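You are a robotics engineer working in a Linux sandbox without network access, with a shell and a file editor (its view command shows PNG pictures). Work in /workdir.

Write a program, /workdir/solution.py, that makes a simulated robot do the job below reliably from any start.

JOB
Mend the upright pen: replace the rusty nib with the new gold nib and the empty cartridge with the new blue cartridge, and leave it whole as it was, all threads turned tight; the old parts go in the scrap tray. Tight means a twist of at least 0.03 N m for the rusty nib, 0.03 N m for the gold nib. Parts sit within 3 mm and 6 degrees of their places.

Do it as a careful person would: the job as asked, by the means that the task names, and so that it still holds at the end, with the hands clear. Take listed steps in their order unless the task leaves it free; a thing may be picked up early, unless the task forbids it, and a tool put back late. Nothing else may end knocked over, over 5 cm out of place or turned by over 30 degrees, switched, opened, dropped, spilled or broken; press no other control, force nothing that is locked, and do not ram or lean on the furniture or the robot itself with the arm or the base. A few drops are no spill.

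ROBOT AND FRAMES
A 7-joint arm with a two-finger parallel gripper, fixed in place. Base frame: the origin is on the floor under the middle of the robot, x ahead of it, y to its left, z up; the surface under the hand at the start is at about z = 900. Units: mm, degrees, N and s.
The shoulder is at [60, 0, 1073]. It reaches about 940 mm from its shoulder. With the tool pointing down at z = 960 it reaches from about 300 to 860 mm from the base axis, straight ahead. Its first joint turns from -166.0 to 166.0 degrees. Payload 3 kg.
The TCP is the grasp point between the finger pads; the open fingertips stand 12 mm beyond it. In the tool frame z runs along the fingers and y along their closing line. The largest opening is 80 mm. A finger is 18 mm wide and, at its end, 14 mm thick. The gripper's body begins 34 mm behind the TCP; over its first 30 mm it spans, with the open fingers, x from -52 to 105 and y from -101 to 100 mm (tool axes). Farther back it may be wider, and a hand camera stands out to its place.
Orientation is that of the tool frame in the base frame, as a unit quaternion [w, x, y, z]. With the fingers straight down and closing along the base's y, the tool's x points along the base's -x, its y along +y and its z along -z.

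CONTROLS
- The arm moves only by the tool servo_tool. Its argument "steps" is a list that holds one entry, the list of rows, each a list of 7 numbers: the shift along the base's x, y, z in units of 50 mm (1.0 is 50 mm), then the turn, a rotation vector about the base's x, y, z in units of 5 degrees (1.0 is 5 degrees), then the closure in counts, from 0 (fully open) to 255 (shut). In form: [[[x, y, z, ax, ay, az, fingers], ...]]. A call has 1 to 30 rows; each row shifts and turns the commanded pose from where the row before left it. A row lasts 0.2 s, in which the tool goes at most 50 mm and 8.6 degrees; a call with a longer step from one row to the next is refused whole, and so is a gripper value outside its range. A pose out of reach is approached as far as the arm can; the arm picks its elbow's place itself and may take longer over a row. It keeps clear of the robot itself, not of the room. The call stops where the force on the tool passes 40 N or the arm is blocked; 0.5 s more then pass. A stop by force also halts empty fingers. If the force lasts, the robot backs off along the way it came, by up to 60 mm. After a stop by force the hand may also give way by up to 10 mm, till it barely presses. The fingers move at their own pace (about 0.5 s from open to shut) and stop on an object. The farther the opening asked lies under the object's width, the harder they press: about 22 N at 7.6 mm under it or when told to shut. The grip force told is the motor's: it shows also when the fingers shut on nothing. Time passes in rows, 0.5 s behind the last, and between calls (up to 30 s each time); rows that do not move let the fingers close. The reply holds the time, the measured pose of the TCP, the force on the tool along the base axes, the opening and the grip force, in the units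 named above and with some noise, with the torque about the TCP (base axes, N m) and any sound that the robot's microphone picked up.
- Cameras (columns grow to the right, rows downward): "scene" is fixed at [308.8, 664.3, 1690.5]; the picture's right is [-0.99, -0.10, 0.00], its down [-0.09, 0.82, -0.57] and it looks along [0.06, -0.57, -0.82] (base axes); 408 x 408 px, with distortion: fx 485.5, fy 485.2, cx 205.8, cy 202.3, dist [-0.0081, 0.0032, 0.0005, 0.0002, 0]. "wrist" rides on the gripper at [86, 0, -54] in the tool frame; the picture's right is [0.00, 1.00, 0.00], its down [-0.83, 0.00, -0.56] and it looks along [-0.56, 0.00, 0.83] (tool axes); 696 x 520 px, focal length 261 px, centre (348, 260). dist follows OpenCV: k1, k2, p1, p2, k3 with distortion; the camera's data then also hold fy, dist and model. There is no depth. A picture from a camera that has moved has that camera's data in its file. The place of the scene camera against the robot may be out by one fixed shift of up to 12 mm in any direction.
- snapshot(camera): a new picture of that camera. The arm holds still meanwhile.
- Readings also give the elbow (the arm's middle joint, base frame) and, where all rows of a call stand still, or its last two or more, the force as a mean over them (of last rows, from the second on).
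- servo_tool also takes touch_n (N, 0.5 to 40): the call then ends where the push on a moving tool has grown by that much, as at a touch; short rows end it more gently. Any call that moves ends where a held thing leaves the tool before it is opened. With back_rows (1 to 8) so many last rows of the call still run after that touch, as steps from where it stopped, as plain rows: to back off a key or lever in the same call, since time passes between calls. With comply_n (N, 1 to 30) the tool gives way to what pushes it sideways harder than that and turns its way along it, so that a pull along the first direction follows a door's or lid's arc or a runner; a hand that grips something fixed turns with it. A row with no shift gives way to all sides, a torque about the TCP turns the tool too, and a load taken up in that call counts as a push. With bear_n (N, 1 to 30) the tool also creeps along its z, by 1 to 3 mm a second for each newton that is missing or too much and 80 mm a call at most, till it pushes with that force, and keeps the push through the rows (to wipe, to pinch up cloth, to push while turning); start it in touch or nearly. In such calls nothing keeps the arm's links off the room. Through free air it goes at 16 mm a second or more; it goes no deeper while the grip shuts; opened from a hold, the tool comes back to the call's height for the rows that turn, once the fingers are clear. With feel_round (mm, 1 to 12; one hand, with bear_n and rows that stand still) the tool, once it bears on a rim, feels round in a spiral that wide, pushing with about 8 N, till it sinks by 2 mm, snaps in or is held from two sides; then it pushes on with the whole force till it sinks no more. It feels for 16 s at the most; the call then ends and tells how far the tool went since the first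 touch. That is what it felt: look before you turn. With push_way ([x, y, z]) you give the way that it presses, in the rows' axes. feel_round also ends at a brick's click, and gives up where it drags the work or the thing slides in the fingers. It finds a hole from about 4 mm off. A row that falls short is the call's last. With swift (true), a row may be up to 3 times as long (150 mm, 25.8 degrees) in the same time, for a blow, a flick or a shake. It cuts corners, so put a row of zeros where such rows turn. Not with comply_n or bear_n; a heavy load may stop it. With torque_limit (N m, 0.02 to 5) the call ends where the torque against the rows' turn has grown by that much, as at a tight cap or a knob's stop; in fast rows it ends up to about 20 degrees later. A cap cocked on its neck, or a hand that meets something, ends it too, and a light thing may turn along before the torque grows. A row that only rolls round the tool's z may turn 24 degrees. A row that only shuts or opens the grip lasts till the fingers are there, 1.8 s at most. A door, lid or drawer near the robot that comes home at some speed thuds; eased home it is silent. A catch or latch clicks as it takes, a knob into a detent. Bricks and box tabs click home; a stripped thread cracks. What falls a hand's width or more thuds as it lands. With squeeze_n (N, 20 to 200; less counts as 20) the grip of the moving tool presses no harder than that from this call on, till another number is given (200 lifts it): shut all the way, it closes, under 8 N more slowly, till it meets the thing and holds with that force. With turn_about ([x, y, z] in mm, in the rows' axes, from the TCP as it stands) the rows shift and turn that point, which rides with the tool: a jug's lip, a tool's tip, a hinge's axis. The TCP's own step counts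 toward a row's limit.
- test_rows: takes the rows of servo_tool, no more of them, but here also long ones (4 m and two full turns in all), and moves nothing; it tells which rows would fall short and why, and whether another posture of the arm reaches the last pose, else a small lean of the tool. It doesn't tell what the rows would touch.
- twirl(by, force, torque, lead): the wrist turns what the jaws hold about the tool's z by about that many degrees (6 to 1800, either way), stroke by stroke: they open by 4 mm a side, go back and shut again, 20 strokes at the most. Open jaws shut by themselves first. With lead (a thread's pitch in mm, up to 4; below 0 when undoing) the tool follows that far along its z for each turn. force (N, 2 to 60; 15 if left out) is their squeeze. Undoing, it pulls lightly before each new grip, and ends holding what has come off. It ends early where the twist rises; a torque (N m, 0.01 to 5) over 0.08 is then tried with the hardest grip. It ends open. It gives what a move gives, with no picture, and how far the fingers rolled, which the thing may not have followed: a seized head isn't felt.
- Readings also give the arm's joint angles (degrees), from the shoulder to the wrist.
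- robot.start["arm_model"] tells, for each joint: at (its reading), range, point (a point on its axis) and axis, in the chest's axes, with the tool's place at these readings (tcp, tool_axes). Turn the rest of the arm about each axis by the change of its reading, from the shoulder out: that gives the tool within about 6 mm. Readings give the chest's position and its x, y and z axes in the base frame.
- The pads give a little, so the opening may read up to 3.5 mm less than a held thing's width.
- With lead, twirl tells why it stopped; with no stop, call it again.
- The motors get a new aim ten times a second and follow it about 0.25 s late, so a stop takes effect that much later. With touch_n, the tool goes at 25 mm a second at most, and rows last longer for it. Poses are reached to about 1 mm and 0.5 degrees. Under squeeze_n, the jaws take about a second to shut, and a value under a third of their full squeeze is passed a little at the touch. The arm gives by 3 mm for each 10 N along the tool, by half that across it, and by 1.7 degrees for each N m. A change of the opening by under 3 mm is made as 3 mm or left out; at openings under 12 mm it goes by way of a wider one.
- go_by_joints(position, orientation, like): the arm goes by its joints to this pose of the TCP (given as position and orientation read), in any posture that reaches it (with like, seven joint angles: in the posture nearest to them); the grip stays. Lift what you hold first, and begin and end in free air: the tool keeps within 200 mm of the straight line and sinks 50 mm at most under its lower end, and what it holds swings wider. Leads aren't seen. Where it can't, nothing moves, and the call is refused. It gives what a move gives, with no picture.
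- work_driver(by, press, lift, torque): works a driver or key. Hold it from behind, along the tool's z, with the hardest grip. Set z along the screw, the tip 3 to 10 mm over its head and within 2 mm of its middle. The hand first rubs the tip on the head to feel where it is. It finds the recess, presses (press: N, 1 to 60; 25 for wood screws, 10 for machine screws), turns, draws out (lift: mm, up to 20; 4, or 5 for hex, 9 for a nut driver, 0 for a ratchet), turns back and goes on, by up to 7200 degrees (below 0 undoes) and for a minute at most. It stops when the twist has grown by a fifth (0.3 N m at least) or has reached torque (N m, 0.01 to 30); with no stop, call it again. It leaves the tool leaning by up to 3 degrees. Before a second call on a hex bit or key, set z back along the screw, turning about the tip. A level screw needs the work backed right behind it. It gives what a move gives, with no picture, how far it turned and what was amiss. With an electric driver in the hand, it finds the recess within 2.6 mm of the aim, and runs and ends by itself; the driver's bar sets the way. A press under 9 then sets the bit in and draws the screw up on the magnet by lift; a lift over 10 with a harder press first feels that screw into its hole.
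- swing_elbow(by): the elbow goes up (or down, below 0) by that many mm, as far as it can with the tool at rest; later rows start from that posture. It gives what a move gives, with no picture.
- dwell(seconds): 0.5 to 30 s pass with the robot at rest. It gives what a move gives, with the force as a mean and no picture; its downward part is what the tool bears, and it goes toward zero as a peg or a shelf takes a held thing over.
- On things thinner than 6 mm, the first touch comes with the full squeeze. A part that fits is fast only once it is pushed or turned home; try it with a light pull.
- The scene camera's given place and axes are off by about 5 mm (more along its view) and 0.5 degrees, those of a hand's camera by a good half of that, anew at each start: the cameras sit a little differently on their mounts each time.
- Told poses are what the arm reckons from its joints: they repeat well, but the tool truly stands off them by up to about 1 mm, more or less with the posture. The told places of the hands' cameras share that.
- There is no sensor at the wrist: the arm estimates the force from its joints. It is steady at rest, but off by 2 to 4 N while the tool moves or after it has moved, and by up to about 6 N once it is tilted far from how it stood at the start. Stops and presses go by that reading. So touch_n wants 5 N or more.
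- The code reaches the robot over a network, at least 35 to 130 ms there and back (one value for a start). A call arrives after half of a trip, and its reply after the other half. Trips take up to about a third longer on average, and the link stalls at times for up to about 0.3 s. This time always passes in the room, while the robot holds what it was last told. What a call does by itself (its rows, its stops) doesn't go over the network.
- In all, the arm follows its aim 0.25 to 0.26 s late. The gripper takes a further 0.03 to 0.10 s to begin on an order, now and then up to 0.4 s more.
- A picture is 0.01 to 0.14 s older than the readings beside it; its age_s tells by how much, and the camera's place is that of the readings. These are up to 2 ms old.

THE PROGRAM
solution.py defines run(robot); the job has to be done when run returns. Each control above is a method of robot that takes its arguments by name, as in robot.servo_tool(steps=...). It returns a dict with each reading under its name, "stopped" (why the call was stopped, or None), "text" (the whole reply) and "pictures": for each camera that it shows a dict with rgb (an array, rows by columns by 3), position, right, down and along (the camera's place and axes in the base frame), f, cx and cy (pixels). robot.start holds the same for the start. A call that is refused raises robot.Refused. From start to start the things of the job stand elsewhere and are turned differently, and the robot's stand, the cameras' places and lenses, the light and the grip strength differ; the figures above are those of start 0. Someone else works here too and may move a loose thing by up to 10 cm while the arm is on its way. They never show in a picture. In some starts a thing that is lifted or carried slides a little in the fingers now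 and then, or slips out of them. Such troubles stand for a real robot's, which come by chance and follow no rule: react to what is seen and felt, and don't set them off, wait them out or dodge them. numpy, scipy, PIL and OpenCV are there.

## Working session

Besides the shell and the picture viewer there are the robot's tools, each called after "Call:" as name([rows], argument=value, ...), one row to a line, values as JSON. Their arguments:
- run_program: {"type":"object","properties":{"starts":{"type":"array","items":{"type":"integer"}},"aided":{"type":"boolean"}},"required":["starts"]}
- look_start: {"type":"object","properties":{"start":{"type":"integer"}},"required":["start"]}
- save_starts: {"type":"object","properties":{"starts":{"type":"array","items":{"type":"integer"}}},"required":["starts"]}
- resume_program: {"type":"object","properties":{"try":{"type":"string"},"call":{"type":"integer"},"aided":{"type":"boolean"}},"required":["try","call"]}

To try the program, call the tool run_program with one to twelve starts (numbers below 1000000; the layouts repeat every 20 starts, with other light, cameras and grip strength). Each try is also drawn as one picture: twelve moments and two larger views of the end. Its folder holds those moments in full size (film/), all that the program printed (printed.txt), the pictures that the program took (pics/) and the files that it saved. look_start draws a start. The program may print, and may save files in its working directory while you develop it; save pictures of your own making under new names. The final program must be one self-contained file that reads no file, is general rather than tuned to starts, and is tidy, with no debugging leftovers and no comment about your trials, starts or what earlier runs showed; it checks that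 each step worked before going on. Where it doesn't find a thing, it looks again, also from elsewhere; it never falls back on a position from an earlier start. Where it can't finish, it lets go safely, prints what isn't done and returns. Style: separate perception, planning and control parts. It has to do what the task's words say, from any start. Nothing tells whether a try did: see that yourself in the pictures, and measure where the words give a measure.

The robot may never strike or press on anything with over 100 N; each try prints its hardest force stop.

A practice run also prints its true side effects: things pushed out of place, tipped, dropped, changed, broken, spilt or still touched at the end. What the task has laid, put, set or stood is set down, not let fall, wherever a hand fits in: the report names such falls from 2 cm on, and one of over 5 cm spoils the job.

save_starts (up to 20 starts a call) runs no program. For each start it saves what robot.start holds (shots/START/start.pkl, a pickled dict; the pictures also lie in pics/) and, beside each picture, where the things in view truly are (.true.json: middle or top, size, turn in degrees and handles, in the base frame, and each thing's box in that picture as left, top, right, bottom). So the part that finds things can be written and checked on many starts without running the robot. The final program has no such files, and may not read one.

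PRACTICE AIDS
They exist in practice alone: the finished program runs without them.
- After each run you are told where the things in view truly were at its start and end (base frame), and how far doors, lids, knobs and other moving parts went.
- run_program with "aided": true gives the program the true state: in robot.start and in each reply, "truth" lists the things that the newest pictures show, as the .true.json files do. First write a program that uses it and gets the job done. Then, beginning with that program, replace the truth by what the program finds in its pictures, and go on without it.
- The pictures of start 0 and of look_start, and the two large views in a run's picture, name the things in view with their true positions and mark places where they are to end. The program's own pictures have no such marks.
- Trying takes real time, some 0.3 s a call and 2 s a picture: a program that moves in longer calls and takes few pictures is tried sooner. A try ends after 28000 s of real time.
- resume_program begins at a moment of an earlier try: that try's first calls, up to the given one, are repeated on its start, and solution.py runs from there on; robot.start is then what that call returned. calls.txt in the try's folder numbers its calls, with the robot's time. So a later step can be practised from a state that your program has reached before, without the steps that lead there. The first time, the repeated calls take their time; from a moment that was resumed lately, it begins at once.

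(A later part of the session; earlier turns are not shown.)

Call:
run_program(starts=[3012,3011,3004,3005], aided=true)

```text
start 3012: the program ran to its end; ended at 663 s after 367 calls; force stops 0; side effects: none; picture: runs/073_start3012/film.png
truly, at the start (base frame, mm): blue cartridge middle [113.0, 657.0, 941.0], turned -44.0 degrees; gold nib middle [80.0, 688.0, 957.0], turned -44.0 degrees; pen cap middle [148.0, 515.0, 1017.0], turned -45.0 degrees; scrap tray top [255.0, 410.0, 904.0], turned -45.0 degrees; pen barrel middle [149.0, 516.0, 943.0], turned -45.0 degrees; scrap tray middle [255.0, 410.0, 909.0], turned -45.0 degrees
truly, at the end (base frame, mm): pen cap middle [147.0, 515.0, 1017.0], turned -52.0 degrees; rusty nib middle [248.0, 423.0, 910.0], turned -89.0 degrees; empty cartridge middle [256.0, 395.0, 908.0], turned -91.0 degrees; scrap tray top [254.0, 410.0, 904.0], turned -45.0 degrees; pen barrel middle [148.0, 516.0, 943.0], turned -67.0 degrees; spares block middle [113.0, 658.0, 915.0], turned -44.0 degrees; scrap tray middle [254.0, 410.0, 909.0], turned -45.0 degrees; blank jotter middle [216.0, 704.0, 903.0], turned -49.0 degrees; blank jotter middle [141.0, 778.0, 903.0], turned -42.0 degrees; maker bench drawer one middle [185.0, 517.0, 750.0], slid to 0.0 (shut 0.0, open 331.0); blank jotter middle [484.0, 435.0, 903.0], turned -46.0 degrees
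truly, parts that move: maker bench drawer one slides from 0 (shut) to 331 (open) mm: 0 at the start, 0 to 0 on the way, 0 at the end; hot foil press ram slides from 0 (shut) to 36 (open) mm: -0 at the start, -0 to -0 on the way, -0 at the end; hot foil press power switch turns from -45 (shut) to 45 (open) degrees: -45 at the start, -45 to -45 on the way, -45 at the end; hot foil press die slides from 0 (shut) to 18 (open) mm: -0 at the start, -0 to -0 on the way, -0 at the end; hot foil press table slides from 0 (shut) to 130 (open) mm: 0 at the start, 0 to 0 on the way, 0 at the end; maker bench drawer two slides from 0 (shut) to 331 (open) mm: 0 at the start, 0 to 0 on the way, 0 at the end
INJ at [ 133.  520. 1051.]
Looking again: the empty cartridge is not between the fingers.
The pen is mended.

start 3011: the program ran to its end; ended at 757 s after 418 calls; force stops 0; side effects: none; picture: runs/073_start3011/film.png
truly, at the start (base frame, mm): blue cartridge middle [439.0, 445.0, 941.0], turned -79.0 degrees; gold nib middle [431.0, 489.0, 957.0], turned -79.0 degrees; pen cap middle [519.0, 310.0, 1017.0], turned -90.0 degrees; spares block middle [439.0, 445.0, 915.0], turned -79.0 degrees
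truly, at the end (base frame, mm): pen cap middle [519.0, 310.0, 1017.0], turned -87.0 degrees; rusty nib middle [517.0, 172.0, 910.0], turned -138.0 degrees; empty cartridge middle [523.0, 135.0, 908.0], turned -86.0 degrees; scrap tray top [520.0, 160.0, 904.0], turned -90.0 degrees; pen barrel middle [520.0, 310.0, 943.0], turned -67.0 degrees; spares block middle [440.0, 444.0, 915.0], turned -79.0 degrees; scrap tray middle [520.0, 160.0, 909.0], turned -90.0 degrees; blank jotter middle [700.0, 395.0, 903.0], turned -94.0 degrees; blank jotter middle [700.0, 500.0, 903.0], turned -87.0 degrees; blank jotter middle [700.0, 15.0, 903.0], turned -91.0 degrees
truly, parts that move: maker bench drawer one slides from 0 (shut) to 331 (open) mm: 0 at the start, 0 to 0 on the way, 0 at the end; hot foil press ram slides from 0 (shut) to 36 (open) mm: -0 at the start, -0 to -0 on the way, -0 at the end; hot foil press power switch turns from -45 (shut) to 45 (open) degrees: -45 at the start, -45 to -45 on the way, -45 at the end; hot foil press die slides from 0 (shut) to 18 (open) mm: -0 at the start, -0 to -0 on the way, -0 at the end; hot foil press table slides from 0 (shut) to 130 (open) mm: 0 at the start, 0 to 0 on the way, 0 at the end
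INJ at [ 509.  326. 1051.]
Looking again: the empty cartridge is not between the fingers.
The pen is mended.

start 3004: the program ran to its end; ended at 590 s after 312 calls; force stops 0; side effects: none; picture: runs/073_start3004/film.png
truly, at the start (base frame, mm): blue cartridge middle [476.0, 454.0, 941.0], turned -65.0 degrees; gold nib middle [457.0, 495.0, 957.0], turned -65.0 degrees; pen cap middle [519.0, 260.0, 1017.0], turned -90.0 degrees; scrap tray top [520.0, 110.0, 904.0], turned -90.0 degrees; scrap tray middle [520.0, 110.0, 909.0], turned -90.0 degrees; pen barrel middle [520.0, 260.0, 943.0], turned -90.0 degrees; blank jotter middle [700.0, -35.0, 903.0], turned -91.0 degrees
truly, at the end (base frame, mm): blue cartridge middle [476.0, 454.0, 941.0], turned -65.0 degrees; gold nib middle [457.0, 495.0, 957.0], turned -65.0 degrees; pen cap middle [494.0, 413.0, 955.0], turned -95.0 degrees; rusty nib middle [522.0, 147.0, 910.0], turned 41.0 degrees; empty cartridge middle [511.0, 98.0, 908.0], turned -141.0 degrees; scrap tray top [517.0, 113.0, 904.0], turned -90.0 degrees; scrap tray middle [517.0, 113.0, 909.0], turned -90.0 degrees; pen barrel middle [520.0, 260.0, 943.0], turned -67.0 degrees; blank jotter middle [700.0, -35.0, 903.0], turned -91.0 degrees; hot foil press lever middle [893.0, 23.0, 1222.0], turned to -0.0 degrees (shut 0.0, open 65.0); padded envelope middle [675.0, -195.0, 903.0], turned -88.0 degrees; hot foil press ram middle [905.0, 130.0, 1086.0], slid to -0.0 (shut 0.0, open 36.0); blank jotter middle [700.0, 345.0, 903.0], turned -94.0 degrees; hot foil press die middle [905.0, 130.0, 969.0], slid to -0.0 (shut 0.0, open 18.0); maker bench drawer one middle [546.0, 235.0, 750.0], slid to 0.0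 (shut 0.0, open 331.0); padded envelope middle [775.0, -195.0, 903.0], turned -87.0 degrees
truly, parts that move: maker bench drawer one slides from 0 (shut) to 331 (open) mm: 0 at the start, 0 to 0 on the way, 0 at the end; hot foil press ram slides from 0 (shut) to 36 (open) mm: -0 at the start, -0 to -0 on the way, -0 at the end; hot foil press power switch turns from -45 (shut) to 45 (open) degrees: -45 at the start, -45 to -45 on the way, -45 at the end; hot foil press die slides from 0 (shut) to 18 (open) mm: -0 at the start, -0 to -0 on the way, -0 at the end; hot foil press table slides from 0 (shut) to 130 (open) mm: 0 at the start, 0 to 0 on the way, 0 at the end; maker bench drawer two slides from 0 (shut) to 331 (open) mm: 0 at the start, 0 to 0 on the way, 0 at the end; hot foil press lever turns from 0 (shut) to 65 (open) degrees: -0 at the start, -0 to -0 on the way, -0 at the end
INJ at [ 510.  276. 1051.]
Looking again: the empty cartridge is not between the fingers.
Stopped: the empty cartridge could not be put down. Not done: scrapping the empty cartridge, fitting the blue cartridge, screwing the gold nib tight, putting the cap on.
The empty cartridge was laid into the scrap tray.

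start 3005: the program ran to its end; ended at 1041 s after 551 calls; force stops 0; side effects: none; picture: runs/073_start3005/film.png
truly, at the start (base frame, mm): blue cartridge middle [341.0, 334.0, 941.0], turned -90.0 degrees; gold nib middle [341.0, 379.0, 957.0], turned -90.0 degrees; pen cap middle [469.0, 210.0, 1017.0], turned -90.0 degrees; scrap tray top [470.0, 60.0, 904.0], turned -90.0 degrees; spares block middle [341.0, 334.0, 915.0], turned -90.0 degrees; pen barrel middle [470.0, 210.0, 943.0], turned -90.0 degrees
truly, at the end (base frame, mm): pen cap middle [469.0, 210.0, 1017.0], turned -94.0 degrees; rusty nib middle [465.0, 79.0, 910.0], turned -132.0 degrees; empty cartridge middle [569.0, 289.0, 904.0], turned 25.0 degrees; scrap tray top [470.0, 60.0, 904.0], turned -90.0 degrees; pen barrel middle [470.0, 210.0, 943.0], turned -113.0 degrees; scrap tray middle [470.0, 60.0, 909.0], turned -90.0 degrees; spares block middle [341.0, 335.0, 915.0], turned -90.0 degrees; blank jotter middle [651.0, 295.0, 903.0], turned -93.0 degrees; blank jotter middle [650.0, 400.0, 903.0], turned -87.0 degrees; maker bench drawer one middle [497.0, 185.0, 750.0], slid to 0.0 (shut 0.0, open 331.0); hot foil press ram middle [855.0, 80.0, 1086.0], slid to -0.0 (shut 0.0, open 36.0); blank jotter middle [650.0, -85.0, 903.0], turned -91.0 degrees; hot foil press power switch middle [870.0, 270.0, 986.0], turned to -45.0 degrees (shut -45.0, open 45.0); hot foil press die middle [855.0, 80.0, 969.0], slid to -0.0 (shut 0.0, open 18.0)
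truly, parts that move: maker bench drawer one slides from 0 (shut) to 331 (open) mm: 0 at the start, 0 to 0 on the way, 0 at the end; hot foil press power switch turns from -45 (shut) to 45 (open) degrees: -45 at the start, -45 to -45 on the way, -45 at the end; hot foil press die slides from 0 (shut) to 18 (open) mm: -0 at the start, -0 to -0 on the way, -0 at the end; hot foil press table slides from 0 (shut) to 130 (open) mm: 0 at the start, 0 to 0 on the way, 0 at the end; maker bench drawer two slides from 0 (shut) to 331 (open) mm: 0 at the start, 0 to 0 on the way, 0 at the end; hot foil press ram slides from 0 (shut) to 36 (open) mm: -0 at the start, -0 to -0 on the way, -0 at the end
INJ at [ 463.  226. 1052.]
Looking again: the empty cartridge is not between the fingers.
Looking again: the blue cartridge slipped out of the fingers.
The pen is mended.
```

```bash
cd /workdir && awk '/> scrap_old_cartridge/{f=1} /> fit_new_cartridge/{f=0} f' runs/073_start3005/trace.txt | grep -v "servo t" | cut -c1-230 | sed -n 1,140p
```

```text
> scrap_old_cartridge
  > stand_pen 27.07
    > measure_barrel 27.07
      #123 snap [470.4, 210.7, 1064.9] 
      #125 snap [470.2, 211.2, 1064.9] 
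      < fit_rods Fit[[470.4, 211.1, 0.0]] lean 0.6 share 0.88
      < fit_rods Fit[[470.5, 211.0, 0.0]] lean 0.0 share 0.88
  > scrap empty cartridge <function Job.scrap_old_cartridge.<locals>.<lambda> at 0x7f9423c8bc40> 980.00
    > remove empty cartridge <function Job.scrap_old_cartridge.<locals>.<lambda> at 0x7f9423c8bc40> <function Job.scrap.<locals>.deliver at 0x7f940e0eff60> 980.00
      > pull_off empty cartridge 27.07 7 8.50 [10,30,58]
        > grip empty cartridge [470.5, 211.0, 994.5] 27.07
        < grip True
        > lean 7 4 8.50
        < lean 7.00
          #135 snap [467.2, 216.8, 994.4] empty cartridge [469, 213, 963] y-89.0 t6; pen barrel [469, 212, 943] y-90.0 t4
        < band 973.25
          #137 snap [466.6, 217.6, 1002.1] empty cartridge [468, 214, 970] y-89.0 t7
        < band 972.50
          #139 snap [465.1, 221.0, 1022.8] empty cartridge [467, 217, 991] y-89.0 t8
        < band 972.00
        > straighten
        > grip empty cartridge [470.5, 211.0, 994.5] 27.07
        < grip False
      > carry empty cartridge <function Job.scrap.<locals>.deliver at 0x7f940e0eff60>
        > lift empty cartridge
        > retrieve empty cartridge
          > limber
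          > find_loose empty cartridge [470.1, 211.1, 1021.3]
            #153 snap [470.3, 210.9, 1125.7] empty cartridge [564, 286, 904] y31.0 t90; pen barrel [470, 210, 943] y-90.0 t0
            #155 snap [470.0, 211.4, 1125.7] 
            #157 snap [470.1, 211.3, 1125.7] 
            #159 snap [470.1, 211.0, 1125.5] 
            < spot_part [[545.7, 318.3, 906.0],[0.5, -0.9, 0.0]]
            #161 snap [563.6, 287.2, 1065.5] 
            #163 snap [564.4, 286.8, 1065.5] 
            #165 snap [564.2, 286.7, 1065.7] 
            #167 snap [564.2, 286.7, 1065.5] 
            < spot_part [[581.9, 255.7, 904.0],[-0.5, 0.9, 0.0]]
          < find_loose [[545.7, 318.0, 904.0],[0.5, -0.9, -0.0],[V,V,V,V]]
          > plan_righting empty cartridge [545.7, 318.0, 904.0] [0.5, -0.9, -0.0]
          < plan_righting [Pick(pose=(np.float64(-59.775531252455266), 0, array([575.87886143, 266.10648662, 911.82277127])), opening=np.float64(17.000000000000004), span=7, foot=array([59.99999994,  0.        ,  7.8       ]), axi
          > move_over empty cartridge Pick(pose=(np.float64(-59.775531252455266), 0, array([575.87886143, 266.10648662, 911.82277127])), opening=np.float64(17.000000000000004), span=7, foot=array([59.99999994,  0.        ,  7.8   
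            > sink -59.78 0 [575.9, 266.1, 911.8] 12
            < sink False
          > limber
            #180 go_by t 335.8 [371.1, 160.5, 1230.2] F [-0.9, 0.4, 0.9] w 21.0
          > find_loose empty cartridge [575.4, 265.7, 1065.4]
            #182 snap [575.9, 265.5, 1124.4] 
            #184 snap [575.6, 265.2, 1124.1] 
            #186 snap [575.4, 265.6, 1124.2] 
            #188 snap [575.5, 265.8, 1124.1] 
            < spot_part [[582.2, 256.0, 905.8],[-0.5, 0.9, 0.0]]
            #190 snap [564.6, 287.3, 1064.7] 
            #192 snap [564.7, 287.2, 1064.4] 
            #194 snap [564.3, 287.1, 1064.5] 
            #196 snap [564.3, 286.9, 1063.9] 
            < spot_part [[546.2, 318.5, 905.2],[0.5, -0.9, 0.0]]
          < find_loose [[546.2, 318.5, 905.2],[0.5, -0.9, 0.0],[V,V,V,V]]
          > plan_righting empty cartridge [546.2, 318.5, 905.2] [0.5, -0.9, 0.0]
          < plan_righting [Pick(pose=(np.float64(-60.16559966733806), 0, array([576.00469428, 266.44814488, 912.95881923])), opening=np.float64(17.0), span=7, foot=array([59.99999994,  0.        ,  7.8       ]), axis=array([-1.,  
          > move_over empty cartridge Pick(pose=(np.float64(-60.16559966733806), 0, array([576.00469428, 266.44814488, 912.95881923])), opening=np.float64(17.0), span=7, foot=array([59.99999994,  0.        ,  7.8       ]), axis=ar
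            > sink -60.17 0 [576.0, 266.4, 913.0] 12
            < sink True
          > limber
          > find_loose empty cartridge [575.7, 266.4, 1064.2]
            #208 snap [575.5, 266.0, 1125.3] empty cartridge [565, 286, 904] y30.0 t90
            #210 snap [575.4, 266.2, 1125.1] 
            #212 snap [575.3, 266.6, 1124.6] 
            #214 snap [575.4, 266.1, 1124.6] 
            < spot_part [[547.5, 318.9, 905.8],[0.5, -0.9, 0.0]]
            #216 snap [564.7, 287.9, 1064.9] 
            #218 snap [564.8, 287.7, 1064.9] 
            #220 snap [565.1, 287.6, 1064.9] 
            #222 snap [565.0, 287.7, 1064.5] 
            < spot_part [[582.8, 256.7, 905.0],[-0.5, 0.9, 0.0]]
          < find_loose [[547.3, 319.3, 905.0],[0.5, -0.9, -0.0],[V,V,V,V]]
          > plan_righting empty cartridge [547.3, 319.3, 905.0] [0.5, -0.9, -0.0]
          < plan_righting [Pick(pose=(np.float64(-60.45406561731423), 0, array([576.86097109, 267.15115312, 912.81218797])), opening=np.float64(17.0), span=7, foot=array([59.99999994,  0.        ,  7.8       ]), axis=array([-1., -
          > move_over empty cartridge Pick(pose=(np.float64(-60.45406561731423), 0, array([576.86097109, 267.15115312, 912.81218797])), opening=np.float64(17.0), span=7, foot=array([59.99999994,  0.        ,  7.8       ]), axis=ar
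            > sink -60.45 0 [576.9, 267.2, 912.8] 12
            < sink True
          > limber
          > find_loose empty cartridge [576.4, 266.9, 1064.7]
            #234 snap [576.2, 266.7, 1124.8] 
            #236 snap [576.1, 266.7, 1124.3] 
            #238 snap [576.4, 266.5, 1124.3] 
            #240 snap [576.6, 266.5, 1124.3] 
            < spot_part [[582.9, 256.4, 905.4],[-0.5, 0.9, 0.0]]
            #242 snap [565.4, 287.8, 1064.5] 
            #244 snap [565.4, 287.7, 1064.6] 
            #246 snap [565.2, 287.9, 1064.9] 
            #248 snap [565.6, 287.9, 1064.5] 
            < spot_part [[547.3, 319.2, 904.7],[0.5, -0.9, 0.0]]
          < find_loose [[547.3, 319.2, 904.7],[0.5, -0.9, 0.0],[V,V,V,V]]
          > plan_righting empty cartridge [547.3, 319.2, 904.7] [0.5, -0.9, 0.0]
          < plan_righting [Pick(pose=(np.float64(-60.48997798601171), 0, array([576.84644129, 267.01229478, 912.48758986])), opening=np.float64(17.0), span=7, foot=array([59.99999994,  0.        ,  7.8       ]), axis=array([-1., -
          > move_over empty cartridge Pick(pose=(np.float64(-60.48997798601171), 0, array([576.84644129, 267.01229478, 912.48758986])), opening=np.float64(17.0), span=7, foot=array([59.99999994,  0.        ,  7.8       ]), axis=ar
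            > sink -60.49 0 [576.8, 267.0, 912.5] 12
            < sink True
          > limber
          > find_loose empty cartridge [576.7, 266.5, 1064.1]
            #260 snap [576.4, 266.6, 1124.9] 
            #262 snap [576.3, 266.3, 1124.9] 
            #264 snap [576.4, 266.2, 1124.9] 
            #266 snap [576.7, 266.2, 1124.5] 
            < spot_part [[547.5, 319.2, 905.5],[0.5, -0.9, 0.0]]
            #268 snap [564.7, 287.7, 1064.4] 
            #270 snap [564.5, 287.3, 1064.6] 
            #272 snap [564.8, 287.6, 1064.8] 
            #274 snap [565.1, 288.0, 1064.7] 
            < spot_part [[582.8, 256.3, 904.8],[-0.5, 0.9, 0.0]]
          < find_loose [[547.4, 319.0, 904.8],[0.5, -0.9, -0.0],[V,V,V,V]]
          > plan_righting empty cartridge [547.4, 319.0, 904.8] [0.5, -0.9, -0.0]
          < plan_righting [Pick(pose=(np.float64(-60.48617045422536), 0, array([576.91159265, 266.78137732, 912.63995882])), opening=np.float64(17.0), span=7, foot=array([59.99999994,  0.        ,  7.8       ]), axis=array([-1., -
          > move_over empty cartridge Pick(pose=(np.float64(-60.48617045422536), 0, array([576.91159265, 266.78137732, 912.63995882])), opening=np.float64(17.0), span=7, foot=array([59.99999994,  0.        ,  7.8       ]), axis=ar
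            > sink -60.49 0 [576.9, 266.8, 912.6] 12
            < sink True
          > limber
          > find_loose empty cartridge [576.8, 266.3, 1064.8]
            #286 snap [576.1, 265.7, 1124.6] empty cartridge [566, 288, 904] y27.0 t90
            #288 snap [575.7, 266.2, 1124.5] 
            #290 snap [576.1, 266.3, 1124.3] 
            #292 snap [575.9, 266.4, 1124.3] 
            < spot_part [[582.1, 256.8, 905.7],[-0.4, 0.9, -0.0]]
            #294 snap [565.3, 288.8, 1064.7] 
            #296 snap [565.3, 289.0, 1064.3] 
            #298 snap [565.5, 288.7, 1064.5] 
            #300 snap [565.6, 288.6, 1064.6] 
            < spot_part [[550.1, 321.3, 904.8],[0.4, -0.9, 0.0]]
          < find_loose [[550.1, 321.3, 904.8],[0.4, -0.9, 0.0],[V,V,V,V]]
          > plan_righting empty cartridge [550.1, 321.3, 904.8] [0.4, -0.9, 0.0]
          < plan_righting [Pick(pose=(np.float64(-63.498385324158924), 0, array([576.85029635, 267.58511384, 912.59511622])), opening=np.float64(17.000000000000004), span=7, foot=array([59.99999994,  0.        ,  7.8       ]), axi
          > move_over empty cartridge Pick(pose=(np.float64(-63.498385324158924), 0, array([576.85029635, 267.58511384, 912.59511622])), opening=np.float64(17.000000000000004), span=7, foot=array([59.99999994,  0.        ,  7.8   
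            > sink -63.50 0 [576.9, 267.6, 912.6] 12
            < sink True
          > limber
          > find_loose empty cartridge [576.7, 267.6, 1064.6]
            #314 snap [576.4, 267.6, 1124.8] empty cartridge [567, 288, 904] y26.0 t90
            #316 snap [576.7, 267.3, 1124.7] 
            #318 snap [576.7, 267.8, 1124.3] 
```

```bash
cd /workdir && awk '/> carry empty/{f=1} f' runs/073_start3004/trace.txt | cut -c1-230 | sed -n 1,120p
```

```text
      > carry empty cartridge <function Job.scrap.<locals>.deliver at 0x7fcf7b786520>
        > lift empty cartridge
        > retrieve empty cartridge
          > limber
            #150 servo t 267.6 [363.9, 174.0, 1105.0] F [0.16, -1.42, -0.91] w 20.9 ELBOW -163 [-106, 47, 143, 147, -26, 75, 24]
            #151 servo t 269.2 [363.7, 173.0, 1230.4] F [1.1, -0.4, -1.1] w 20.9 ELBOW -156 [-104, 45, 149, 129, -21, 92, 23]
          > find_loose empty cartridge [518.5, 260.3, 1020.4]
            #152 servo t 273.1 [517.7, 261.1, 1124.1] F [1.52, -0.7, -0.93] w 20.9 ELBOW -25 [-107, 7, 139, 117, -5, 68, 93]
            #153 snap [517.7, 261.1, 1124.1] empty cartridge [513, 254, 1004] y-46.0 t18; pen barrel [519, 261, 943] y-67.0 t3
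            #154 servo t 277.0 [517.8, 260.6, 1124.1] F [-0.01, -0.13, -1.1] w 20.9 ELBOW -29 [-102, 7, 134, 116, -5, 69, 4]
            #155 snap [517.8, 260.6, 1124.1] 
            #156 servo t 280.9 [517.5, 261.4, 1124.0] F [1.33, -0.41, -1.29] w 20.9 ELBOW -40 [-93, 9, 126, 116, -8, 69, -83]
            #157 snap [517.5, 261.4, 1124.0] 
            #158 servo t 284.8 [518.1, 261.1, 1124.2] F [0.68, -0.78, -0.62] w 20.9 ELBOW -60 [-83, 13, 117, 116, -12, 69, -170]
            #159 snap [518.1, 261.1, 1124.2] 
            < spot_part [[489.6, 383.7, 929.9],[-0.5, 0.9, 0.0]]
            #160 servo t 288.6 [470.5, 415.6, 1063.7] F [0.75, 0.1, -1.45] w 20.9 ELBOW 51 [-78, -12, 120, 111, 11, 63, -188]
            #161 snap [470.5, 415.6, 1063.7] 
            #162 servo t 292.5 [470.9, 415.5, 1064.6] F [0.4, -0.56, -1.67] w 20.9 ELBOW 94 [-66, -20, 105, 110, 22, 65, -105]
            #163 snap [470.9, 415.5, 1064.6] 
            #164 servo t 296.4 [470.8, 416.4, 1064.7] F [0.9, -0.52, -0.93] w 20.9 ELBOW 163 [-62, -37, 93, 108, 39, 73, -26]
            #165 snap [470.8, 416.4, 1064.7] 
            #166 servo t 300.3 [471.0, 415.9, 1064.2] F [0.76, -0.57, -1.8] w 20.9 ELBOW 214 [-62, -54, 85, 106, 54, 84, 55]
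            #167 snap [471.0, 415.9, 1064.2] 
            < spot_part [[481.9, 402.0, 931.0],[-0.5, 0.9, 0.0]]
            #168 servo t 303.0 [463.8, 434.4, 1064.3] F [1.49, 0.2, -0.83] w 20.9 ELBOW 210 [-62, -54, 86, 105, 54, 84, 56]
            #169 snap [463.8, 434.4, 1064.3] 
            #170 servo t 306.9 [464.0, 434.3, 1064.4] F [1.24, -0.11, -1.41] w 20.9 ELBOW 163 [-62, -38, 94, 106, 40, 74, -26]
            #171 snap [464.0, 434.3, 1064.4] 
            #172 servo t 310.8 [463.9, 434.0, 1064.3] F [0.95, 0.45, 0.0] w 20.9 ELBOW 94 [-68, -21, 108, 108, 22, 66, -105]
            #173 snap [463.9, 434.0, 1064.3] 
            #174 servo t 314.7 [463.4, 434.4, 1064.0] F [0.32, 0.1, -0.71] w 20.9 ELBOW 57 [-78, -14, 121, 109, 13, 63, -189]
            #175 snap [463.4, 434.4, 1064.0] 
            < spot_part [[461.5, 436.6, 929.2],[-0.4, 0.9, 0.0]]
            #176 servo t 317.6 [445.4, 470.5, 1064.3] F [0.37, -0.53, -1.82] w 20.9 ELBOW 66 [-78, -17, 123, 105, 16, 65, -190]
            #177 snap [445.4, 470.5, 1064.3] 
            #178 servo t 321.5 [445.8, 470.3, 1064.5] F [0.83, -0.2, -0.8] w 20.9 ELBOW 104 [-68, -25, 110, 104, 25, 67, -106]
            #179 snap [445.8, 470.3, 1064.5] 
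            #180 servo t 325.4 [445.6, 470.7, 1064.0] F [1.1, -0.73, -1.04] w 20.9 ELBOW 163 [-62, -40, 97, 103, 41, 75, -26]
            #181 snap [445.6, 470.7, 1064.0] 
            #182 servo t 329.3 [446.2, 470.6, 1064.5] F [1.39, -1.44, -1.5] w 20.9 ELBOW 204 [-62, -54, 88, 101, 54, 84, 56]
            #183 snap [446.2, 470.6, 1064.5] 
            < spot_part [[441.5, 478.3, 931.5],[0.5, -0.9, 0.0]]
            #184 servo t 334.4 [517.8, 261.4, 1234.6] F [1.18, -0.02, -0.87] w 20.9 ELBOW 185 [-68, -44, 67, 98, 41, 98, 59]
            #185 snap [517.8, 261.4, 1234.6] 
            #186 servo t 338.3 [518.0, 261.8, 1234.1] F [1.39, 0.06, -2.5] w 20.9 ELBOW 116 [-56, -25, 69, 100, 23, 89, -17]
            #187 snap [518.0, 261.8, 1234.1] 
            #188 servo t 342.2 [517.8, 261.5, 1234.9] F [1.41, 0.02, -1.27] w 20.9 ELBOW 54 [-36, -12, 59, 101, 10, 85, -98]
            #189 snap [517.8, 261.5, 1234.9] 
            #190 servo t 346.1 [518.1, 261.7, 1234.6] F [1.02, -0.31, -1.13] w 20.9 ELBOW 35 [-23, -9, 48, 101, 6, 84, -185]
            #191 snap [518.1, 261.7, 1234.6] 
            < spot_part [[519.4, 283.6, 892.1],[0.0, 0.0, 1.0]]
            #192 servo t 350.7 [518.1, 285.5, 1065.0] F [0.8, -0.9, -0.69] w 20.9 ELBOW 7 [-22, -1, 54, 120, 1, 60, -180]
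            #193 snap [518.1, 285.5, 1065.0] 
            #194 servo t 354.6 [518.6, 285.1, 1064.9] F [1.26, -0.54, -0.97] w 20.9 ELBOW 6 [-21, -1, 52, 120, 1, 60, -90]
            #195 snap [518.6, 285.1, 1064.9] 
            #196 servo t 358.5 [518.5, 284.5, 1064.9] F [1.58, -0.57, -0.31] w 20.9 ELBOW 6 [-20, -1, 51, 120, 1, 60, 0]
            #197 snap [518.5, 284.5, 1064.9] 
            #198 servo t 362.4 [518.7, 285.0, 1064.7] F [1.09, -0.42, -1.15] w 20.9 ELBOW 6 [-19, -1, 50, 120, 1, 60, 89]
            #199 snap [518.7, 285.0, 1064.7] 
            < spot_part [[519.3, 258.5, 983.7],[-0.5, -0.1, 0.9]]
            #200 servo t 365.2 [499.6, 255.1, 1080.2] F [0.82, -1.01, -0.4] w 20.9 ELBOW 45 [-21, -11, 49, 125, 9, 62, 83]
            #201 snap [499.6, 255.1, 1080.2] 
            #202 servo t 369.1 [499.8, 255.2, 1079.8] F [0.91, -0.72, -0.58] w 20.9
            #203 snap [499.8, 255.2, 1079.8] 
            #204 servo t 373.0 [499.7, 255.7, 1079.7] F [0.68, -1.09, -0.88] w 20.9
            #205 snap [499.7, 255.7, 1079.7] 
            #206 servo t 376.9 [499.7, 255.6, 1079.6] F [1.19, -0.18, -1.08] w 20.9
            #207 snap [499.7, 255.6, 1079.6] 
            < spot_part [[519.1, 284.4, 928.1],[-0.4, -0.3, 0.9]]
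            #208 servo t 379.6 [503.8, 276.9, 1064.5] F [0.85, -0.21, -1.39] w 20.9
            #209 snap [503.8, 276.9, 1064.5] 
            #210 servo t 383.5 [504.1, 276.2, 1064.3] F [1.47, -0.48, -0.56] w 20.9
            #211 snap [504.1, 276.2, 1064.3] 
            #212 servo t 387.4 [503.9, 276.3, 1064.5] F [1.0, -0.53, -1.0] w 20.9
            #213 snap [503.9, 276.3, 1064.5] 
            #214 servo t 391.3 [504.2, 276.0, 1064.4] F [0.9, -0.45, -1.3] w 20.9
            #215 snap [504.2, 276.0, 1064.4] 
            < spot_part [[486.1, 275.8, 965.3],[0.5, -0.4, 0.7]]
            #216 servo t 395.3 [474.8, 454.1, 1124.7] F [0.85, -0.47, -0.87] w 20.9
            #217 snap [474.8, 454.1, 1124.7] 
            #218 servo t 399.2 [474.8, 454.2, 1124.6] F [1.23, -0.97, -0.91] w 20.9 ELBOW -49 [2, 15, 50, 97, -12, 73, 8]
            #219 snap [474.8, 454.2, 1124.6] 
            #220 servo t 403.1 [474.8, 454.2, 1124.6] F [0.91, -0.46, -1.07] w 20.9 ELBOW -75 [-7, 20, 64, 96, -18, 75, -77]
            #221 snap [474.8, 454.2, 1124.6] 
            #222 servo t 407.0 [475.1, 454.0, 1124.2] F [0.4, -0.33, -0.62] w 20.9 ELBOW -126 [-16, 32, 80, 96, -32, 79, -159]
            #223 snap [475.1, 454.0, 1124.2] 
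            < spot_part [[529.7, 258.5, 899.2],[-0.2, 0.7, 0.7]]
            #224 servo t 411.3 [520.1, 283.2, 1064.6] F [0.85, -0.73, -1.03] w 20.9 ELBOW -147 [-54, 30, 95, 118, -32, 68, -156]
            #225 snap [520.1, 283.2, 1064.6] 
            #226 servo t 415.2 [520.1, 283.7, 1063.9] F [0.52, -1.0, -0.28] w 20.9 ELBOW -41 [-62, 8, 96, 120, -8, 60, -83]
            #227 snap [520.1, 283.7, 1063.9] 
            #228 servo t 419.1 [520.3, 283.4, 1064.2] F [0.27, -0.05, -0.66] w 20.9 ELBOW -18 [-70, 3, 103, 120, -4, 60, 3]
            #229 snap [520.3, 283.4, 1064.2] 
            #230 servo t 423.0 [520.0, 283.7, 1063.9] F [0.71, -0.75, -1.28] w 20.9 ELBOW -11 [-77, 2, 109, 120, -2, 60, 92]
            #231 snap [520.0, 283.7, 1063.9] 
            < spot_part [[521.7, 256.4, 987.5],[-1.0, 0.2, 0.0]]
            #232 servo t 425.9 [484.6, 264.1, 1063.9] F [1.24, -0.42, -1.38] w 20.9 ELBOW -78 [-83, 16, 118, 128, -16, 61, 102]
            #233 snap [484.6, 264.1, 1063.9] 
            #234 servo t 429.7 [484.8, 264.0, 1064.2] F [1.16, -0.56, -0.67] w 20.9 ELBOW -153 [-67, 31, 107, 126, -32, 67, 24]
            #235 snap [484.8, 264.0, 1064.2] 
            #236 servo t 433.6 [484.7, 264.4, 1064.3] F [0.83, -0.84, -1.72] w 20.9 ELBOW -229 [-58, 50, 105, 124, -49, 79, -53]
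            #237 snap [484.7, 264.4, 1064.3] 
            #238 servo t 437.5 [485.0, 264.4, 1064.6] F [0.92, -0.26, -0.8] w 20.9 ELBOW -270 [-52, 66, 108, 122, -60, 91, -136]
            #239 snap [485.0, 264.4, 1064.6] 
            < spot_part [[483.3, 285.1, 981.1],[0.5, -0.6, 0.6]]
            #240 servo t 441.5 [521.4, 107.8, 1124.8] F [1.15, -0.36, -1.56] w 20.9 ELBOW -273 [-71, 68, 116, 121, -57, 99, -135]
            #241 snap [521.4, 107.8, 1124.8] 
            #242 servo t 445.4 [521.5, 107.4, 1124.5] F [1.69, -0.24, -1.09] w 20.9 ELBOW -233 [-81, 52, 115, 123, -45, 87, -53]
            #243 snap [521.5, 107.4, 1124.5] 
            #244 servo t 449.3 [521.3, 107.7, 1124.1] F [0.59, -0.94, -1.01] w 20.9 ELBOW -164 [-94, 35, 119, 125, -31, 76, 25]
            #245 snap [521.3, 107.7, 1124.1] 
            #246 servo t 453.2 [521.2, 107.7, 1124.9] F [0.62, 0.25, -1.38] w 20.9 ELBOW -97 [-112, 23, 131, 126, -18, 70, 105]
            #247 snap [521.2, 107.7, 1124.9] 
            < spot_part [[520.3, 257.0, 899.3],[-0.1, -0.6, 0.8]]
            #248 servo t 456.9 [516.3, 235.6, 1064.1] F [0.51, -0.86, -0.89] w 20.9 ELBOW -36 [-99, 8, 128, 125, -7, 59, 96]
            #249 snap [516.3, 235.6, 1064.1] 
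            #250 servo t 460.8 [516.8, 236.6, 1064.7] F [0.72, -0.72, -1.56] w 20.9 ELBOW -46 [-91, 10, 121, 125, -9, 60, 7]
            #251 snap [516.8, 236.6, 1064.7] 
            #252 servo t 464.7 [517.1, 236.4, 1064.5] F [0.84, -0.24, -1.17] w 20.9 ELBOW -89 [-76, 17, 108, 124, -19, 62, -75]
```

```bash
cd /workdir && awk '/> move_over/{f=1} /> limber/{f=0} f' runs/073_start3005/trace.txt | cut -c1-200 | sed -n 1,42p; echo ....; awk '/#314 snap/{f=1} /> fit_new_cartridge/{f=0} f' runs/073_start3005/trace.txt | cut -c1-200 | tail -32; grep -n "slipped\|Lost" runs/073_start3005/trace.txt | head
```

```text
          > move_over empty cartridge Pick(pose=(np.float64(-59.775531252455266), 0, array([575.87886143, 266.10648662, 911.82277127])), opening=np.float64(17.000000000000004), span=7, foot=array([59.
            #170 servo t 312.0 [564.2, 286.7, 1065.6] F [-0.64, 0.2, -0.72] w 17.1
            > sink -59.78 0 [575.9, 266.1, 911.8] 12
              #171 servo t 313.6 [575.7, 265.8, 1065.6] F [-1.15, -0.11, -0.54] w 17.1
              #172 servo t 314.6 [575.6, 265.8, 1065.5] F [-1.34, -0.21, -0.4] w 17.1
              #173 servo t 320.7 [576.0, 266.1, 933.3] F [1.3, -0.4, 1.0] w 17.1
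              #174 servo t 321.7 [576.1, 265.9, 932.0] F [0.8, -0.9, 1.5] w 17.1
              #175 servo t 324.4 [576.8, 266.2, 919.8] F [-0.7, -1.4, 1.0] w 17.1 stopped in row 10: the force on the tool changed by as much 
            < sink False
            #176 servo t 325.5 [575.7, 265.8, 919.4] F [-0.49, -1.24, 1.09] w 21.0
            #177 servo t 328.7 [575.4, 265.7, 1065.4] F [-1.1, -1.4, -1.5] w 21.0
          > move_over empty cartridge Pick(pose=(np.float64(-60.16559966733806), 0, array([576.00469428, 266.44814488, 912.95881923])), opening=np.float64(17.0), span=7, foot=array([59.99999994,  0.  
            #199 servo t 371.0 [564.3, 286.9, 1063.9] F [0.94, -0.12, 1.59] w 17.1
            > sink -60.17 0 [576.0, 266.4, 913.0] 12
              #200 servo t 372.6 [576.1, 266.3, 1064.3] F [0.3, 0.42, 0.53] w 17.1
              #201 servo t 373.7 [576.1, 266.3, 1064.3] F [0.29, 0.48, 0.51] w 17.1
              #202 servo t 379.7 [576.1, 266.1, 932.4] F [-0.3, 0.4, 2.2] w 17.1
              #203 servo t 382.6 [576.4, 266.6, 919.3] F [0.5, -1.2, 1.6] w 17.1 stopped in row 10: the force on the tool changed by as much 
            < sink True
            #204 servo t 384.3 [576.4, 266.6, 919.4] F [0.58, -1.04, 1.17] w 0.0
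            #205 servo t 385.5 [576.3, 266.6, 919.4] F [0.64, -1.1, 0.72] w 21.0
            #206 servo t 388.7 [575.7, 266.4, 1064.2] F [1.0, 0.0, -0.4] w 21.0
          > move_over empty cartridge Pick(pose=(np.float64(-60.45406561731423), 0, array([576.86097109, 267.15115312, 912.81218797])), opening=np.float64(17.0), span=7, foot=array([59.99999994,  0.  
            #225 servo t 422.1 [565.0, 287.7, 1064.5] F [-0.03, -0.49, 1.13] w 17.1
            > sink -60.45 0 [576.9, 267.2, 912.8] 12
              #226 servo t 423.7 [575.9, 267.4, 1064.6] F [-2.08, 0.66, 0.26] w 17.1
              #227 servo t 424.8 [575.9, 267.4, 1064.6] F [-2.33, 0.78, 0.52] w 17.1
              #228 servo t 430.8 [576.3, 267.5, 932.6] F [1.2, -0.2, 0.9] w 17.1
              #229 servo t 433.6 [576.4, 267.5, 919.4] F [0.8, 0.3, 0.7] w 17.1 stopped in row 10: the force on the tool changed by as much 
            < sink True
            #230 servo t 435.2 [576.4, 267.5, 919.6] F [0.44, -0.14, 0.7] w 0.0
            #231 servo t 436.4 [576.5, 267.4, 919.5] F [1.34, -0.28, 1.46] w 21.0
            #232 servo t 439.6 [576.4, 266.9, 1064.7] F [-0.4, 1.9, 0.3] w 21.0
          > move_over empty cartridge Pick(pose=(np.float64(-60.48997798601171), 0, array([576.84644129, 267.01229478, 912.48758986])), opening=np.float64(17.0), span=7, foot=array([59.99999994,  0.  
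            #251 servo t 472.6 [565.6, 287.8, 1064.5] F [0.36, 0.75, 0.5] w 17.1
            > sink -60.49 0 [576.8, 267.0, 912.5] 12
              #252 servo t 474.3 [576.5, 267.0, 1064.4] F [0.63, 0.01, 0.19] w 17.1
              #253 servo t 475.3 [576.4, 267.1, 1064.4] F [0.61, 0.27, 0.15] w 17.1
              #254 servo t 481.3 [576.7, 267.2, 932.0] F [0.8, -2.9, 0.4] w 17.1
              #255 servo t 484.1 [576.9, 266.9, 919.3] F [0.4, -1.4, 0.3] w 17.1 stopped in row 10: the force on the tool changed by as much 
            < sink True
            #256 servo t 485.7 [577.0, 266.9, 919.4] F [-0.27, -1.26, 0.59] w 0.0
....
            #328 snap [567.4, 290.3, 1063.8] 
            < spot_part [[583.0, 257.5, 904.9],[-0.4, 0.9, 0.0]]
          < find_loose [[552.1, 322.5, 904.9],[0.4, -0.9, -0.0],[V,V,V,V]]
          > plan_righting empty cartridge [552.1, 322.5, 904.9] [0.4, -0.9, -0.0]
          < plan_righting [Pick(pose=(np.float64(-64.59285244621985), 0, array([577.84346503, 268.29444405, 912.65021346])), opening=np.float64(17.0), span=7, foot=array([59.99999994,  0.        ,  7.
          > move_over empty cartridge Pick(pose=(np.float64(-64.59285244621985), 0, array([577.84346503, 268.29444405, 912.65021346])), opening=np.float64(17.0), span=7, foot=array([59.99999994,  0.  
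            #331 servo t 627.4 [567.4, 290.3, 1063.9] F [-0.62, 0.38, -0.24] w 17.1
            > sink -64.59 0 [577.8, 268.3, 912.7] 12
              #332 servo t 629.0 [577.7, 268.6, 1065.0] F [-0.46, 1.47, -0.47] w 17.1
              #333 servo t 630.0 [577.6, 268.7, 1065.1] F [-0.96, 1.72, -1.06] w 17.1
              #334 servo t 636.1 [578.3, 268.1, 932.3] F [0.9, -0.1, 0.0] w 17.1
              #335 servo t 638.8 [577.7, 268.4, 919.1] F [0.3, 0.5, 2.5] w 17.1 stopped in row 10: the force on the tool changed by as much 
            < sink True
            #336 servo t 640.5 [577.7, 268.3, 919.4] F [-0.42, 0.89, 1.66] w 0.0
            #337 servo t 641.7 [577.7, 268.3, 919.4] F [-0.36, 0.88, 0.69] w 21.0
            #338 servo t 644.9 [577.7, 268.4, 1064.9] F [1.7, -0.1, -1.5] w 21.0
    > seen_in_tray empty cartridge
      > measure_tray
        #339 servo t 648.0 [473.7, 58.2, 1064.5] F [0.58, 0.95, 1.33] w 21.0
        #340 snap [473.7, 58.2, 1064.5] 
        > find_tray [V] [473.6, 58.2, 0.0]
          < spot_tray [[473.6, 58.2, 0.0],93]
      #341 servo t 651.8 [473.9, 57.9, 1064.2] F [0.71, 0.47, 1.28] w 21.0 ELBOW -76 [41, -25, -30, 142, -15, 61, 4]
      #342 snap [473.9, 57.9, 1064.2] empty cartridge [569, 289, 904] y25.0 t90
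      #343 servo t 655.6 [474.0, 58.0, 1064.4] F [-0.75, 1.73, 0.12] w 21.0
      #344 snap [474.0, 58.0, 1064.4] 
      < spot_part [[519.7, 93.0, 916.5],[0.0, -1.0, 0.0]]
    < seen_in_tray True
> limber
  #345 servo t 660.2 [371.8, 160.3, 1104.6] F [1.8, -0.72, 0.49] w 21.0 ELBOW -83 [50, -39, -20, 148, -14, 70, 12]
  #346 servo t 661.9 [371.4, 160.0, 1229.7] F [-1.1, 0.2, -1.1] w 21.0 ELBOW -80 [51, -39, -16, 130, -11, 88, 11]
  #347 go_by t 663.4 [371.2, 159.8, 1229.5] F [2.0, 1.1, 0.7] w 21.0
```

```bash
cd /workdir && sed -n 262,400p src/b_see.py; cat src/c_plan.py
```

```text
    depths = np.arange(part.hang - 16, part.hang + 26, 0.25)
    return part.trim + min(colour_end(view, part.colour, pos + rot[:, 0] * part.width / 2, rot[:, 2], depths,
                                      rot[:, 1] * part.width / 8) for view in views for pos, rot in [view.hand])


def shape_score(view, rods, feet, axes, slack):
    """For each foot and axis, how well the sides and ends of these rods show within slack; 1 at best."""
    def step(rod, edges, out):
        inside, outside = (view.sample(rod.colour, edges + out * by) for by in (-min(slack, rod.radius), slack))
        return np.tanh(1.2 * (inside - outside))

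    aside, steps = unit(np.cross(axes, view.origin - feet)), []
    for rod in rods:
        line = feet + axes * np.linspace(rod.low + 2, rod.high - 2, int((rod.high - rod.low) / 12) + 2)[:, None, None]
        front = feet + np.cross(aside, axes) * rod.radius
        steps += list(np.minimum(*[step(rod, line + way * rod.radius, way) for way in (aside, -aside)]))
        steps += [step(rod, front + axes * rod.low, -axes), step(rod, front + axes * rod.high, axes)]
    return mean_seen(steps, 0.9)


def mark_score(views, part, taken):
    """A function that tells how well all views show a thin thing of the part's colour at points off the taken balls."""
    for view in views:
        size = 2 * int(part.width * view.focal / (view.origin[2] - BENCH - 90)) + 1
        view.maps["mark"] = cv2.morphologyEx(view.maps[MARKS[part][0]], cv2.MORPH_TOPHAT, np.ones((size, size)))
    tree = KDTree(taken[:, :3])

    def score(points):
        free = np.isinf(tree.query(points, distance_upper_bound=taken[:, 3].max() + 2)[0])
        return free * np.nan_to_num(mean_seen([np.minimum(view.sample("mark", points), 1) for view in views], 0.7))

    return score


def climb(score, place, axis, freedom):
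    """The best place and axis near these, by a narrowing random search; freedom scales the axis' changes."""
    random = np.random.default_rng(0)
    for spread in np.geomspace(4, 0.2, 14):
        shifts, tilts = random.normal(size=(2, 150, 3)) * spread
        tried = place + shifts, unit(axis + tilts * freedom / 25)
        scores = score(*tried, max(spread, 2))
        place, axis = (each[np.argsort(scores)[-8:]].mean(axis=0) for each in tried)
    return scores.max(), place, unit(axis)


def spot_part(views, part, near, reach, taken):
    """Foot and axis of a loose part that stands, lies level or, if that fits clearly better, leans."""
    def score(marks, axes, slack):
        feet = marks - axes * MARKS[part][1]
        scores = np.nan_to_num(mean_seen([shape_score(view, SHAPES[part], feet, axes, slack) for view in views]))
        return scores * (feet[:, 2] > BENCH - 8)

    marked = mark_score(views, part, taken)
    places = np.vstack([grid(near, reach, 3) + UP * z for z in np.arange(BENCH + part.width / 2, MOUTH + 60, 5)])
    shown = marked(places)
    places = places[np.argsort(-shown)[:min(2000, 1 + np.count_nonzero(shown > shown.max() / 2))]]
    places = places[::len(places) // 400 + 1]
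    slanting = unit(np.vstack([ring(1, rise, 30) for rise in (-0.3, 0.3, 1.2)]))
    found, least = None, 0.12
    for ways, freedom, weight in (UP[None], 0, 1), (ring(1, 0, 30), 1 - UP, 1), (slanting, 1, 0.88):
        marks, axes = np.repeat(places, len(ways), axis=0), np.tile(ways, (len(places), 1))
        scores = score(marks, axes, 4)
        for _ in range(3):
            best = scores.argmax()
            scores[(np.linalg.norm(marks - marks[best], axis=1) < 25) & (axes @ axes[best] > 0.9)] = -1
            fit, mark, axis = climb(score, marks[best], axes[best], freedom)
            fit *= weight * min(1, 2 * marked(mark + np.outer([-3, 0, 3], axis)).max())
            if fit > least:
                found, least = (mark - axis * MARKS[part][1], axis), fit
    return found


def resting(views, part, foot, axis):
    """A spotted pose made good: a standing foot is on a known level, and a cartridge's narrow neck is its top."""
    def width(view, along):
        line = foot + axis * along + unit(np.cross(axis, view.origin - foot)) * np.arange(-5, 5.1, 0.25)[:, None]
        shown = view.sample(SHAPES[part][0].colour, line)
        return np.count_nonzero(shown > (min(shown[0], shown[-1]) + shown.max()) / 2)

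    def narrowing(end, inward):
        return np.median([width(view, end + inward * (7 + by)) - width(view, end + inward * by)
                          for view in views for by in (1, 2, 3, 4)])

    if axis[2] > 0.99:
        return next((at_height(foot, level) for level in (BENCH, BLOCK_TOP) if abs(foot[2] - level) < 10), foot), UP
    if part in (OLD_CARTRIDGE, NEW_CARTRIDGE) and axis[2] < 0.5 and narrowing(0, 1) > narrowing(part.length, -1):
        foot, axis = foot + axis * part.length, -axis
    return foot + UP * max(0, BENCH + part.width / 2 - part.ends(foot, axis)[:, 2].min() - 3 * abs(axis[2])), axis


# ---------------------------------------------------------------------------------------------
# Planning
# ---------------------------------------------------------------------------------------------

YAW_RANGE = (-108, 198)                 # of the hand, from the direction in which the arm points
LAY_PITCH = 45.0
HAND_BODY = np.array([[[-20, -98, -120], [20, 98, -34]],            # palm
                      [[-55, -12, -120], [0, 12, -42]],             # plug
                      [[0, -13, -120], [75, 13, -66]],              # camera bracket
                      [[70, -13, -120], [106, 13, -45]],            # camera
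                      [[-48, -48, -160], [95, 48, -104]],           # flange
                      [[-65, -100, -280], [65, 100, -160]]])        # wrist


def posts(places, radius, top):
    """Rows of x, y, z, radius: balls that fill upright obstacles."""
    heights = np.arange(top - radius, BENCH, -6.0)
    return np.array([[place[0], place[1], z, radius] for place in places for z in heights])


def gap(points, balls):
    """Least distance of points from the obstacles."""
    return (np.linalg.norm(points[:, None] - balls[:, :3], axis=2) - balls[:, 3]).min(initial=np.inf)


def clearance(pos, rot, opening, balls):
    """Least distance of the hand from the obstacles, and of its body from the bench."""
    reach = opening / 2
    fingers = [[[-9, -reach - 14, -12], [9, reach + 14, FINGERTIP]], [[-11, -reach - 24, -34], [11, reach + 24, -12]]]
    boxes = np.vstack([fingers, HAND_BODY])
    local = ((balls[:, :3] - pos) @ rot)[:, None]
    outside = np.maximum(np.maximum(boxes[:, 0] - local, local - boxes[:, 1]), 0)
    lowest = pos[2] + (HAND_BODY * rot[2]).min(axis=1).sum(axis=1).min()
    return float((np.linalg.norm(outside, axis=2) - balls[:, 3:]).min(initial=lowest - BENCH))


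def yaw_choices(side, step=3.0):
    return side + np.arange(YAW_RANGE[0], YAW_RANGE[1] + 1, step)


def choose_yaw(pos, side, opening, balls, wish, clip=None):
    """The yaw nearest to wish that leaves the hand room at pos, and keeps the pads off a cap's clip."""
    def cost(yaw):
        room = clearance(pos, hand_frame(yaw), opening, balls)
        on_clip = 0 if clip is None else max(0, abs(wrapped(yaw - clip, 180)) - 25)
        return 3 * max(0, 14 - room) + 30 * max(0, 4 - room) + 2 * on_clip + abs(yaw - wish) / 30

    yaw = min(yaw_choices(side), key=cost)
    if clearance(pos, hand_frame(yaw), opening, balls) < -6:
        raise Trouble("the hand has no room where it has to work")
    return yaw


def search_pattern(place, yaw, step):
    """A place and eighteen round it on a lattice, first along the pads, which do not centre what they hold."""
    cells = [(i + j / 2, j * np.sqrt(0.75), 0) for i, j in product(range(-2, 3), repeat=2) if abs(i + j) <= 2]
    return place + step * np.array(sorted(cells, key=lambda cell: np.hypot(cell[0], 1.3 * cell[1]))) @ turn(UP * yaw).T


def lean_cost(yaw, pitch, side):
    """A pitched wrist is best to the side: toward the robot it runs out of travel, beyond there may be tall things."""
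    outward = np.cos(np.radians(yaw - side)) * pitch / LAY_PITCH
    return max(12 * outward, -40 * outward)


def ranked(plans):
    """Plans without their leading costs, the cheapest first."""
    return [plan[1:] for plan in sorted(plans, key=lambda plan: plan[0])]


def laying_arc(part, hang, middle, yaw):
    """TCP places from where the slanting part's foot meets the tray's floor to where it nearly lies."""
    foot = at_height(middle, TRAY_FLOOR + part.width / 2) - heading(yaw) * part.length / 2
    flattest = np.degrees(np.arcsin(min(26 / hang, np.sin(np.radians(LAY_PITCH)))))
    slopes = np.radians(np.linspace(90 - LAY_PITCH, flattest, 8))
    return [foot + hang * (heading(yaw) * np.cos(slope) + UP * np.sin(slope)) for slope in slopes]


def laying_plans(part, hang, tray, spot, side, balls):
    """Yaws and arcs that lay a part, which hangs along the fingers, at this spot in the tray."""
    plans, balls = [], balls[balls[:, 2] > TRAY_RIM]
    for yaw in yaw_choices(side, 9):
        arc = laying_arc(part, hang, spot, yaw)
        inside = inside_by(spot + np.outer([-1, 1], heading(yaw)) * (part.length / 2 + part.width), *tray, TRAY_HALF)
        room = min(clearance(pos, hand_frame(yaw, LAY_PITCH), part.opening, balls) for pos in (arc[0], arc[-1]))
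        if inside > 0 and room > 8:
            plans.append((max(0, 25 - room) + max(0, 8 - inside) + lean_cost(yaw, LAY_PITCH, side), yaw, arc))
    return ranked(plans)


@dataclass(frozen=True)
class Pick:
    """The hand's yaw, pitch and place; its opening before and in the hold; the part's foot and axis in tool axes."""
    pose: tuple
    opening: float
    span: float
    foot: np.ndarray
    axis: np.ndarray

    @property
    def upright_pitch(self):
        """The hand's pitch at which the part's axis points up; None for a part held by its ends."""
        return None if abs(self.axis[1]) > 0.5 else float(np.degrees(np.arctan2(self.axis[0], -self.axis[2])))


def picking_plans(part, foot, axis, side, balls):
    """Ways to get the fingertips down beside a part, or round its two ends, however it lies.

    Shutting, the fingers swing it in line with the pads, for which it needs room too.
    """
    plans, top = [], min(part.hang, 60)
    for yaw, pitch in product(bearing(axis) + np.arange(-360, 541, 15), range(-20, 46, 5)):
        rot, skew = hand_frame(yaw, pitch), abs(axis @ heading(yaw + 90))
        if 0.8 < skew < 0.99 or not YAW_RANGE[0] <= yaw - side <= YAW_RANGE[1]:
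            continue
        if skew > 0.8:
            held, span, opening, alongs = axis @ rot, part.length, 80, [part.length / 2]
        else:
            held, span, alongs = unit(axis @ rot * [1, 0, 1]), part.width, np.arange(top, 9, -6)
            opening = (part.width + 18 * skew) / np.sqrt(1 - skew ** 2) + 10
        choices = []
        for along in alongs:
            pinched = foot + axis * along
            pos = pinched + UP * (np.abs(rot[2]) @ [9, 0, FINGERTIP] - part.width / 2 - 1)
            ends = part.ends((pinched - pos) @ rot - held * along, held)
            level = balls[balls[:, 2] + balls[:, 3] > pinched[2] - part.width / 2 + 3]
            room = clearance(pos, rot, opening, level)
            if room < 0.5 or ends[:, 2].min() - part.width / 2 < -36:
                continue
            if not 0.2 < skew < 0.8 or gap(pos + np.linspace(*ends, 12) @ rot.T, level) > part.width / 2:
                cost = 3 * max(0, 8 - room) + abs(pitch) / 8 + (top - along) / 6 + 20 * skew ** 2
                choices.append((cost + lean_cost(yaw, pitch, side) / 4,
                                Pick((yaw, pitch, pos), opening, span, ends[0], held)))
        plans += sorted(choices, key=lambda choice: choice[0])[:1]
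    return [pick for pick, in ranked(plans)]


def placing_plans(point, pitch, spots, side_of, opening, balls):
    """Yaws, pitches and TCP places that bring a point in the tool frame to one of these spots."""
    plans = []
    for spot in spots:
        for yaw in yaw_choices(side_of(spot), 12):
            rot = hand_frame(yaw, pitch)
            room = clearance(spot - rot @ point, rot, opening, balls)
            if room > 4:
                cost = max(0, 15 - room) + lean_cost(yaw, pitch, side_of(spot))
                plans.append((cost, yaw, pitch, spot - rot @ point))
    return ranked(plans)
```

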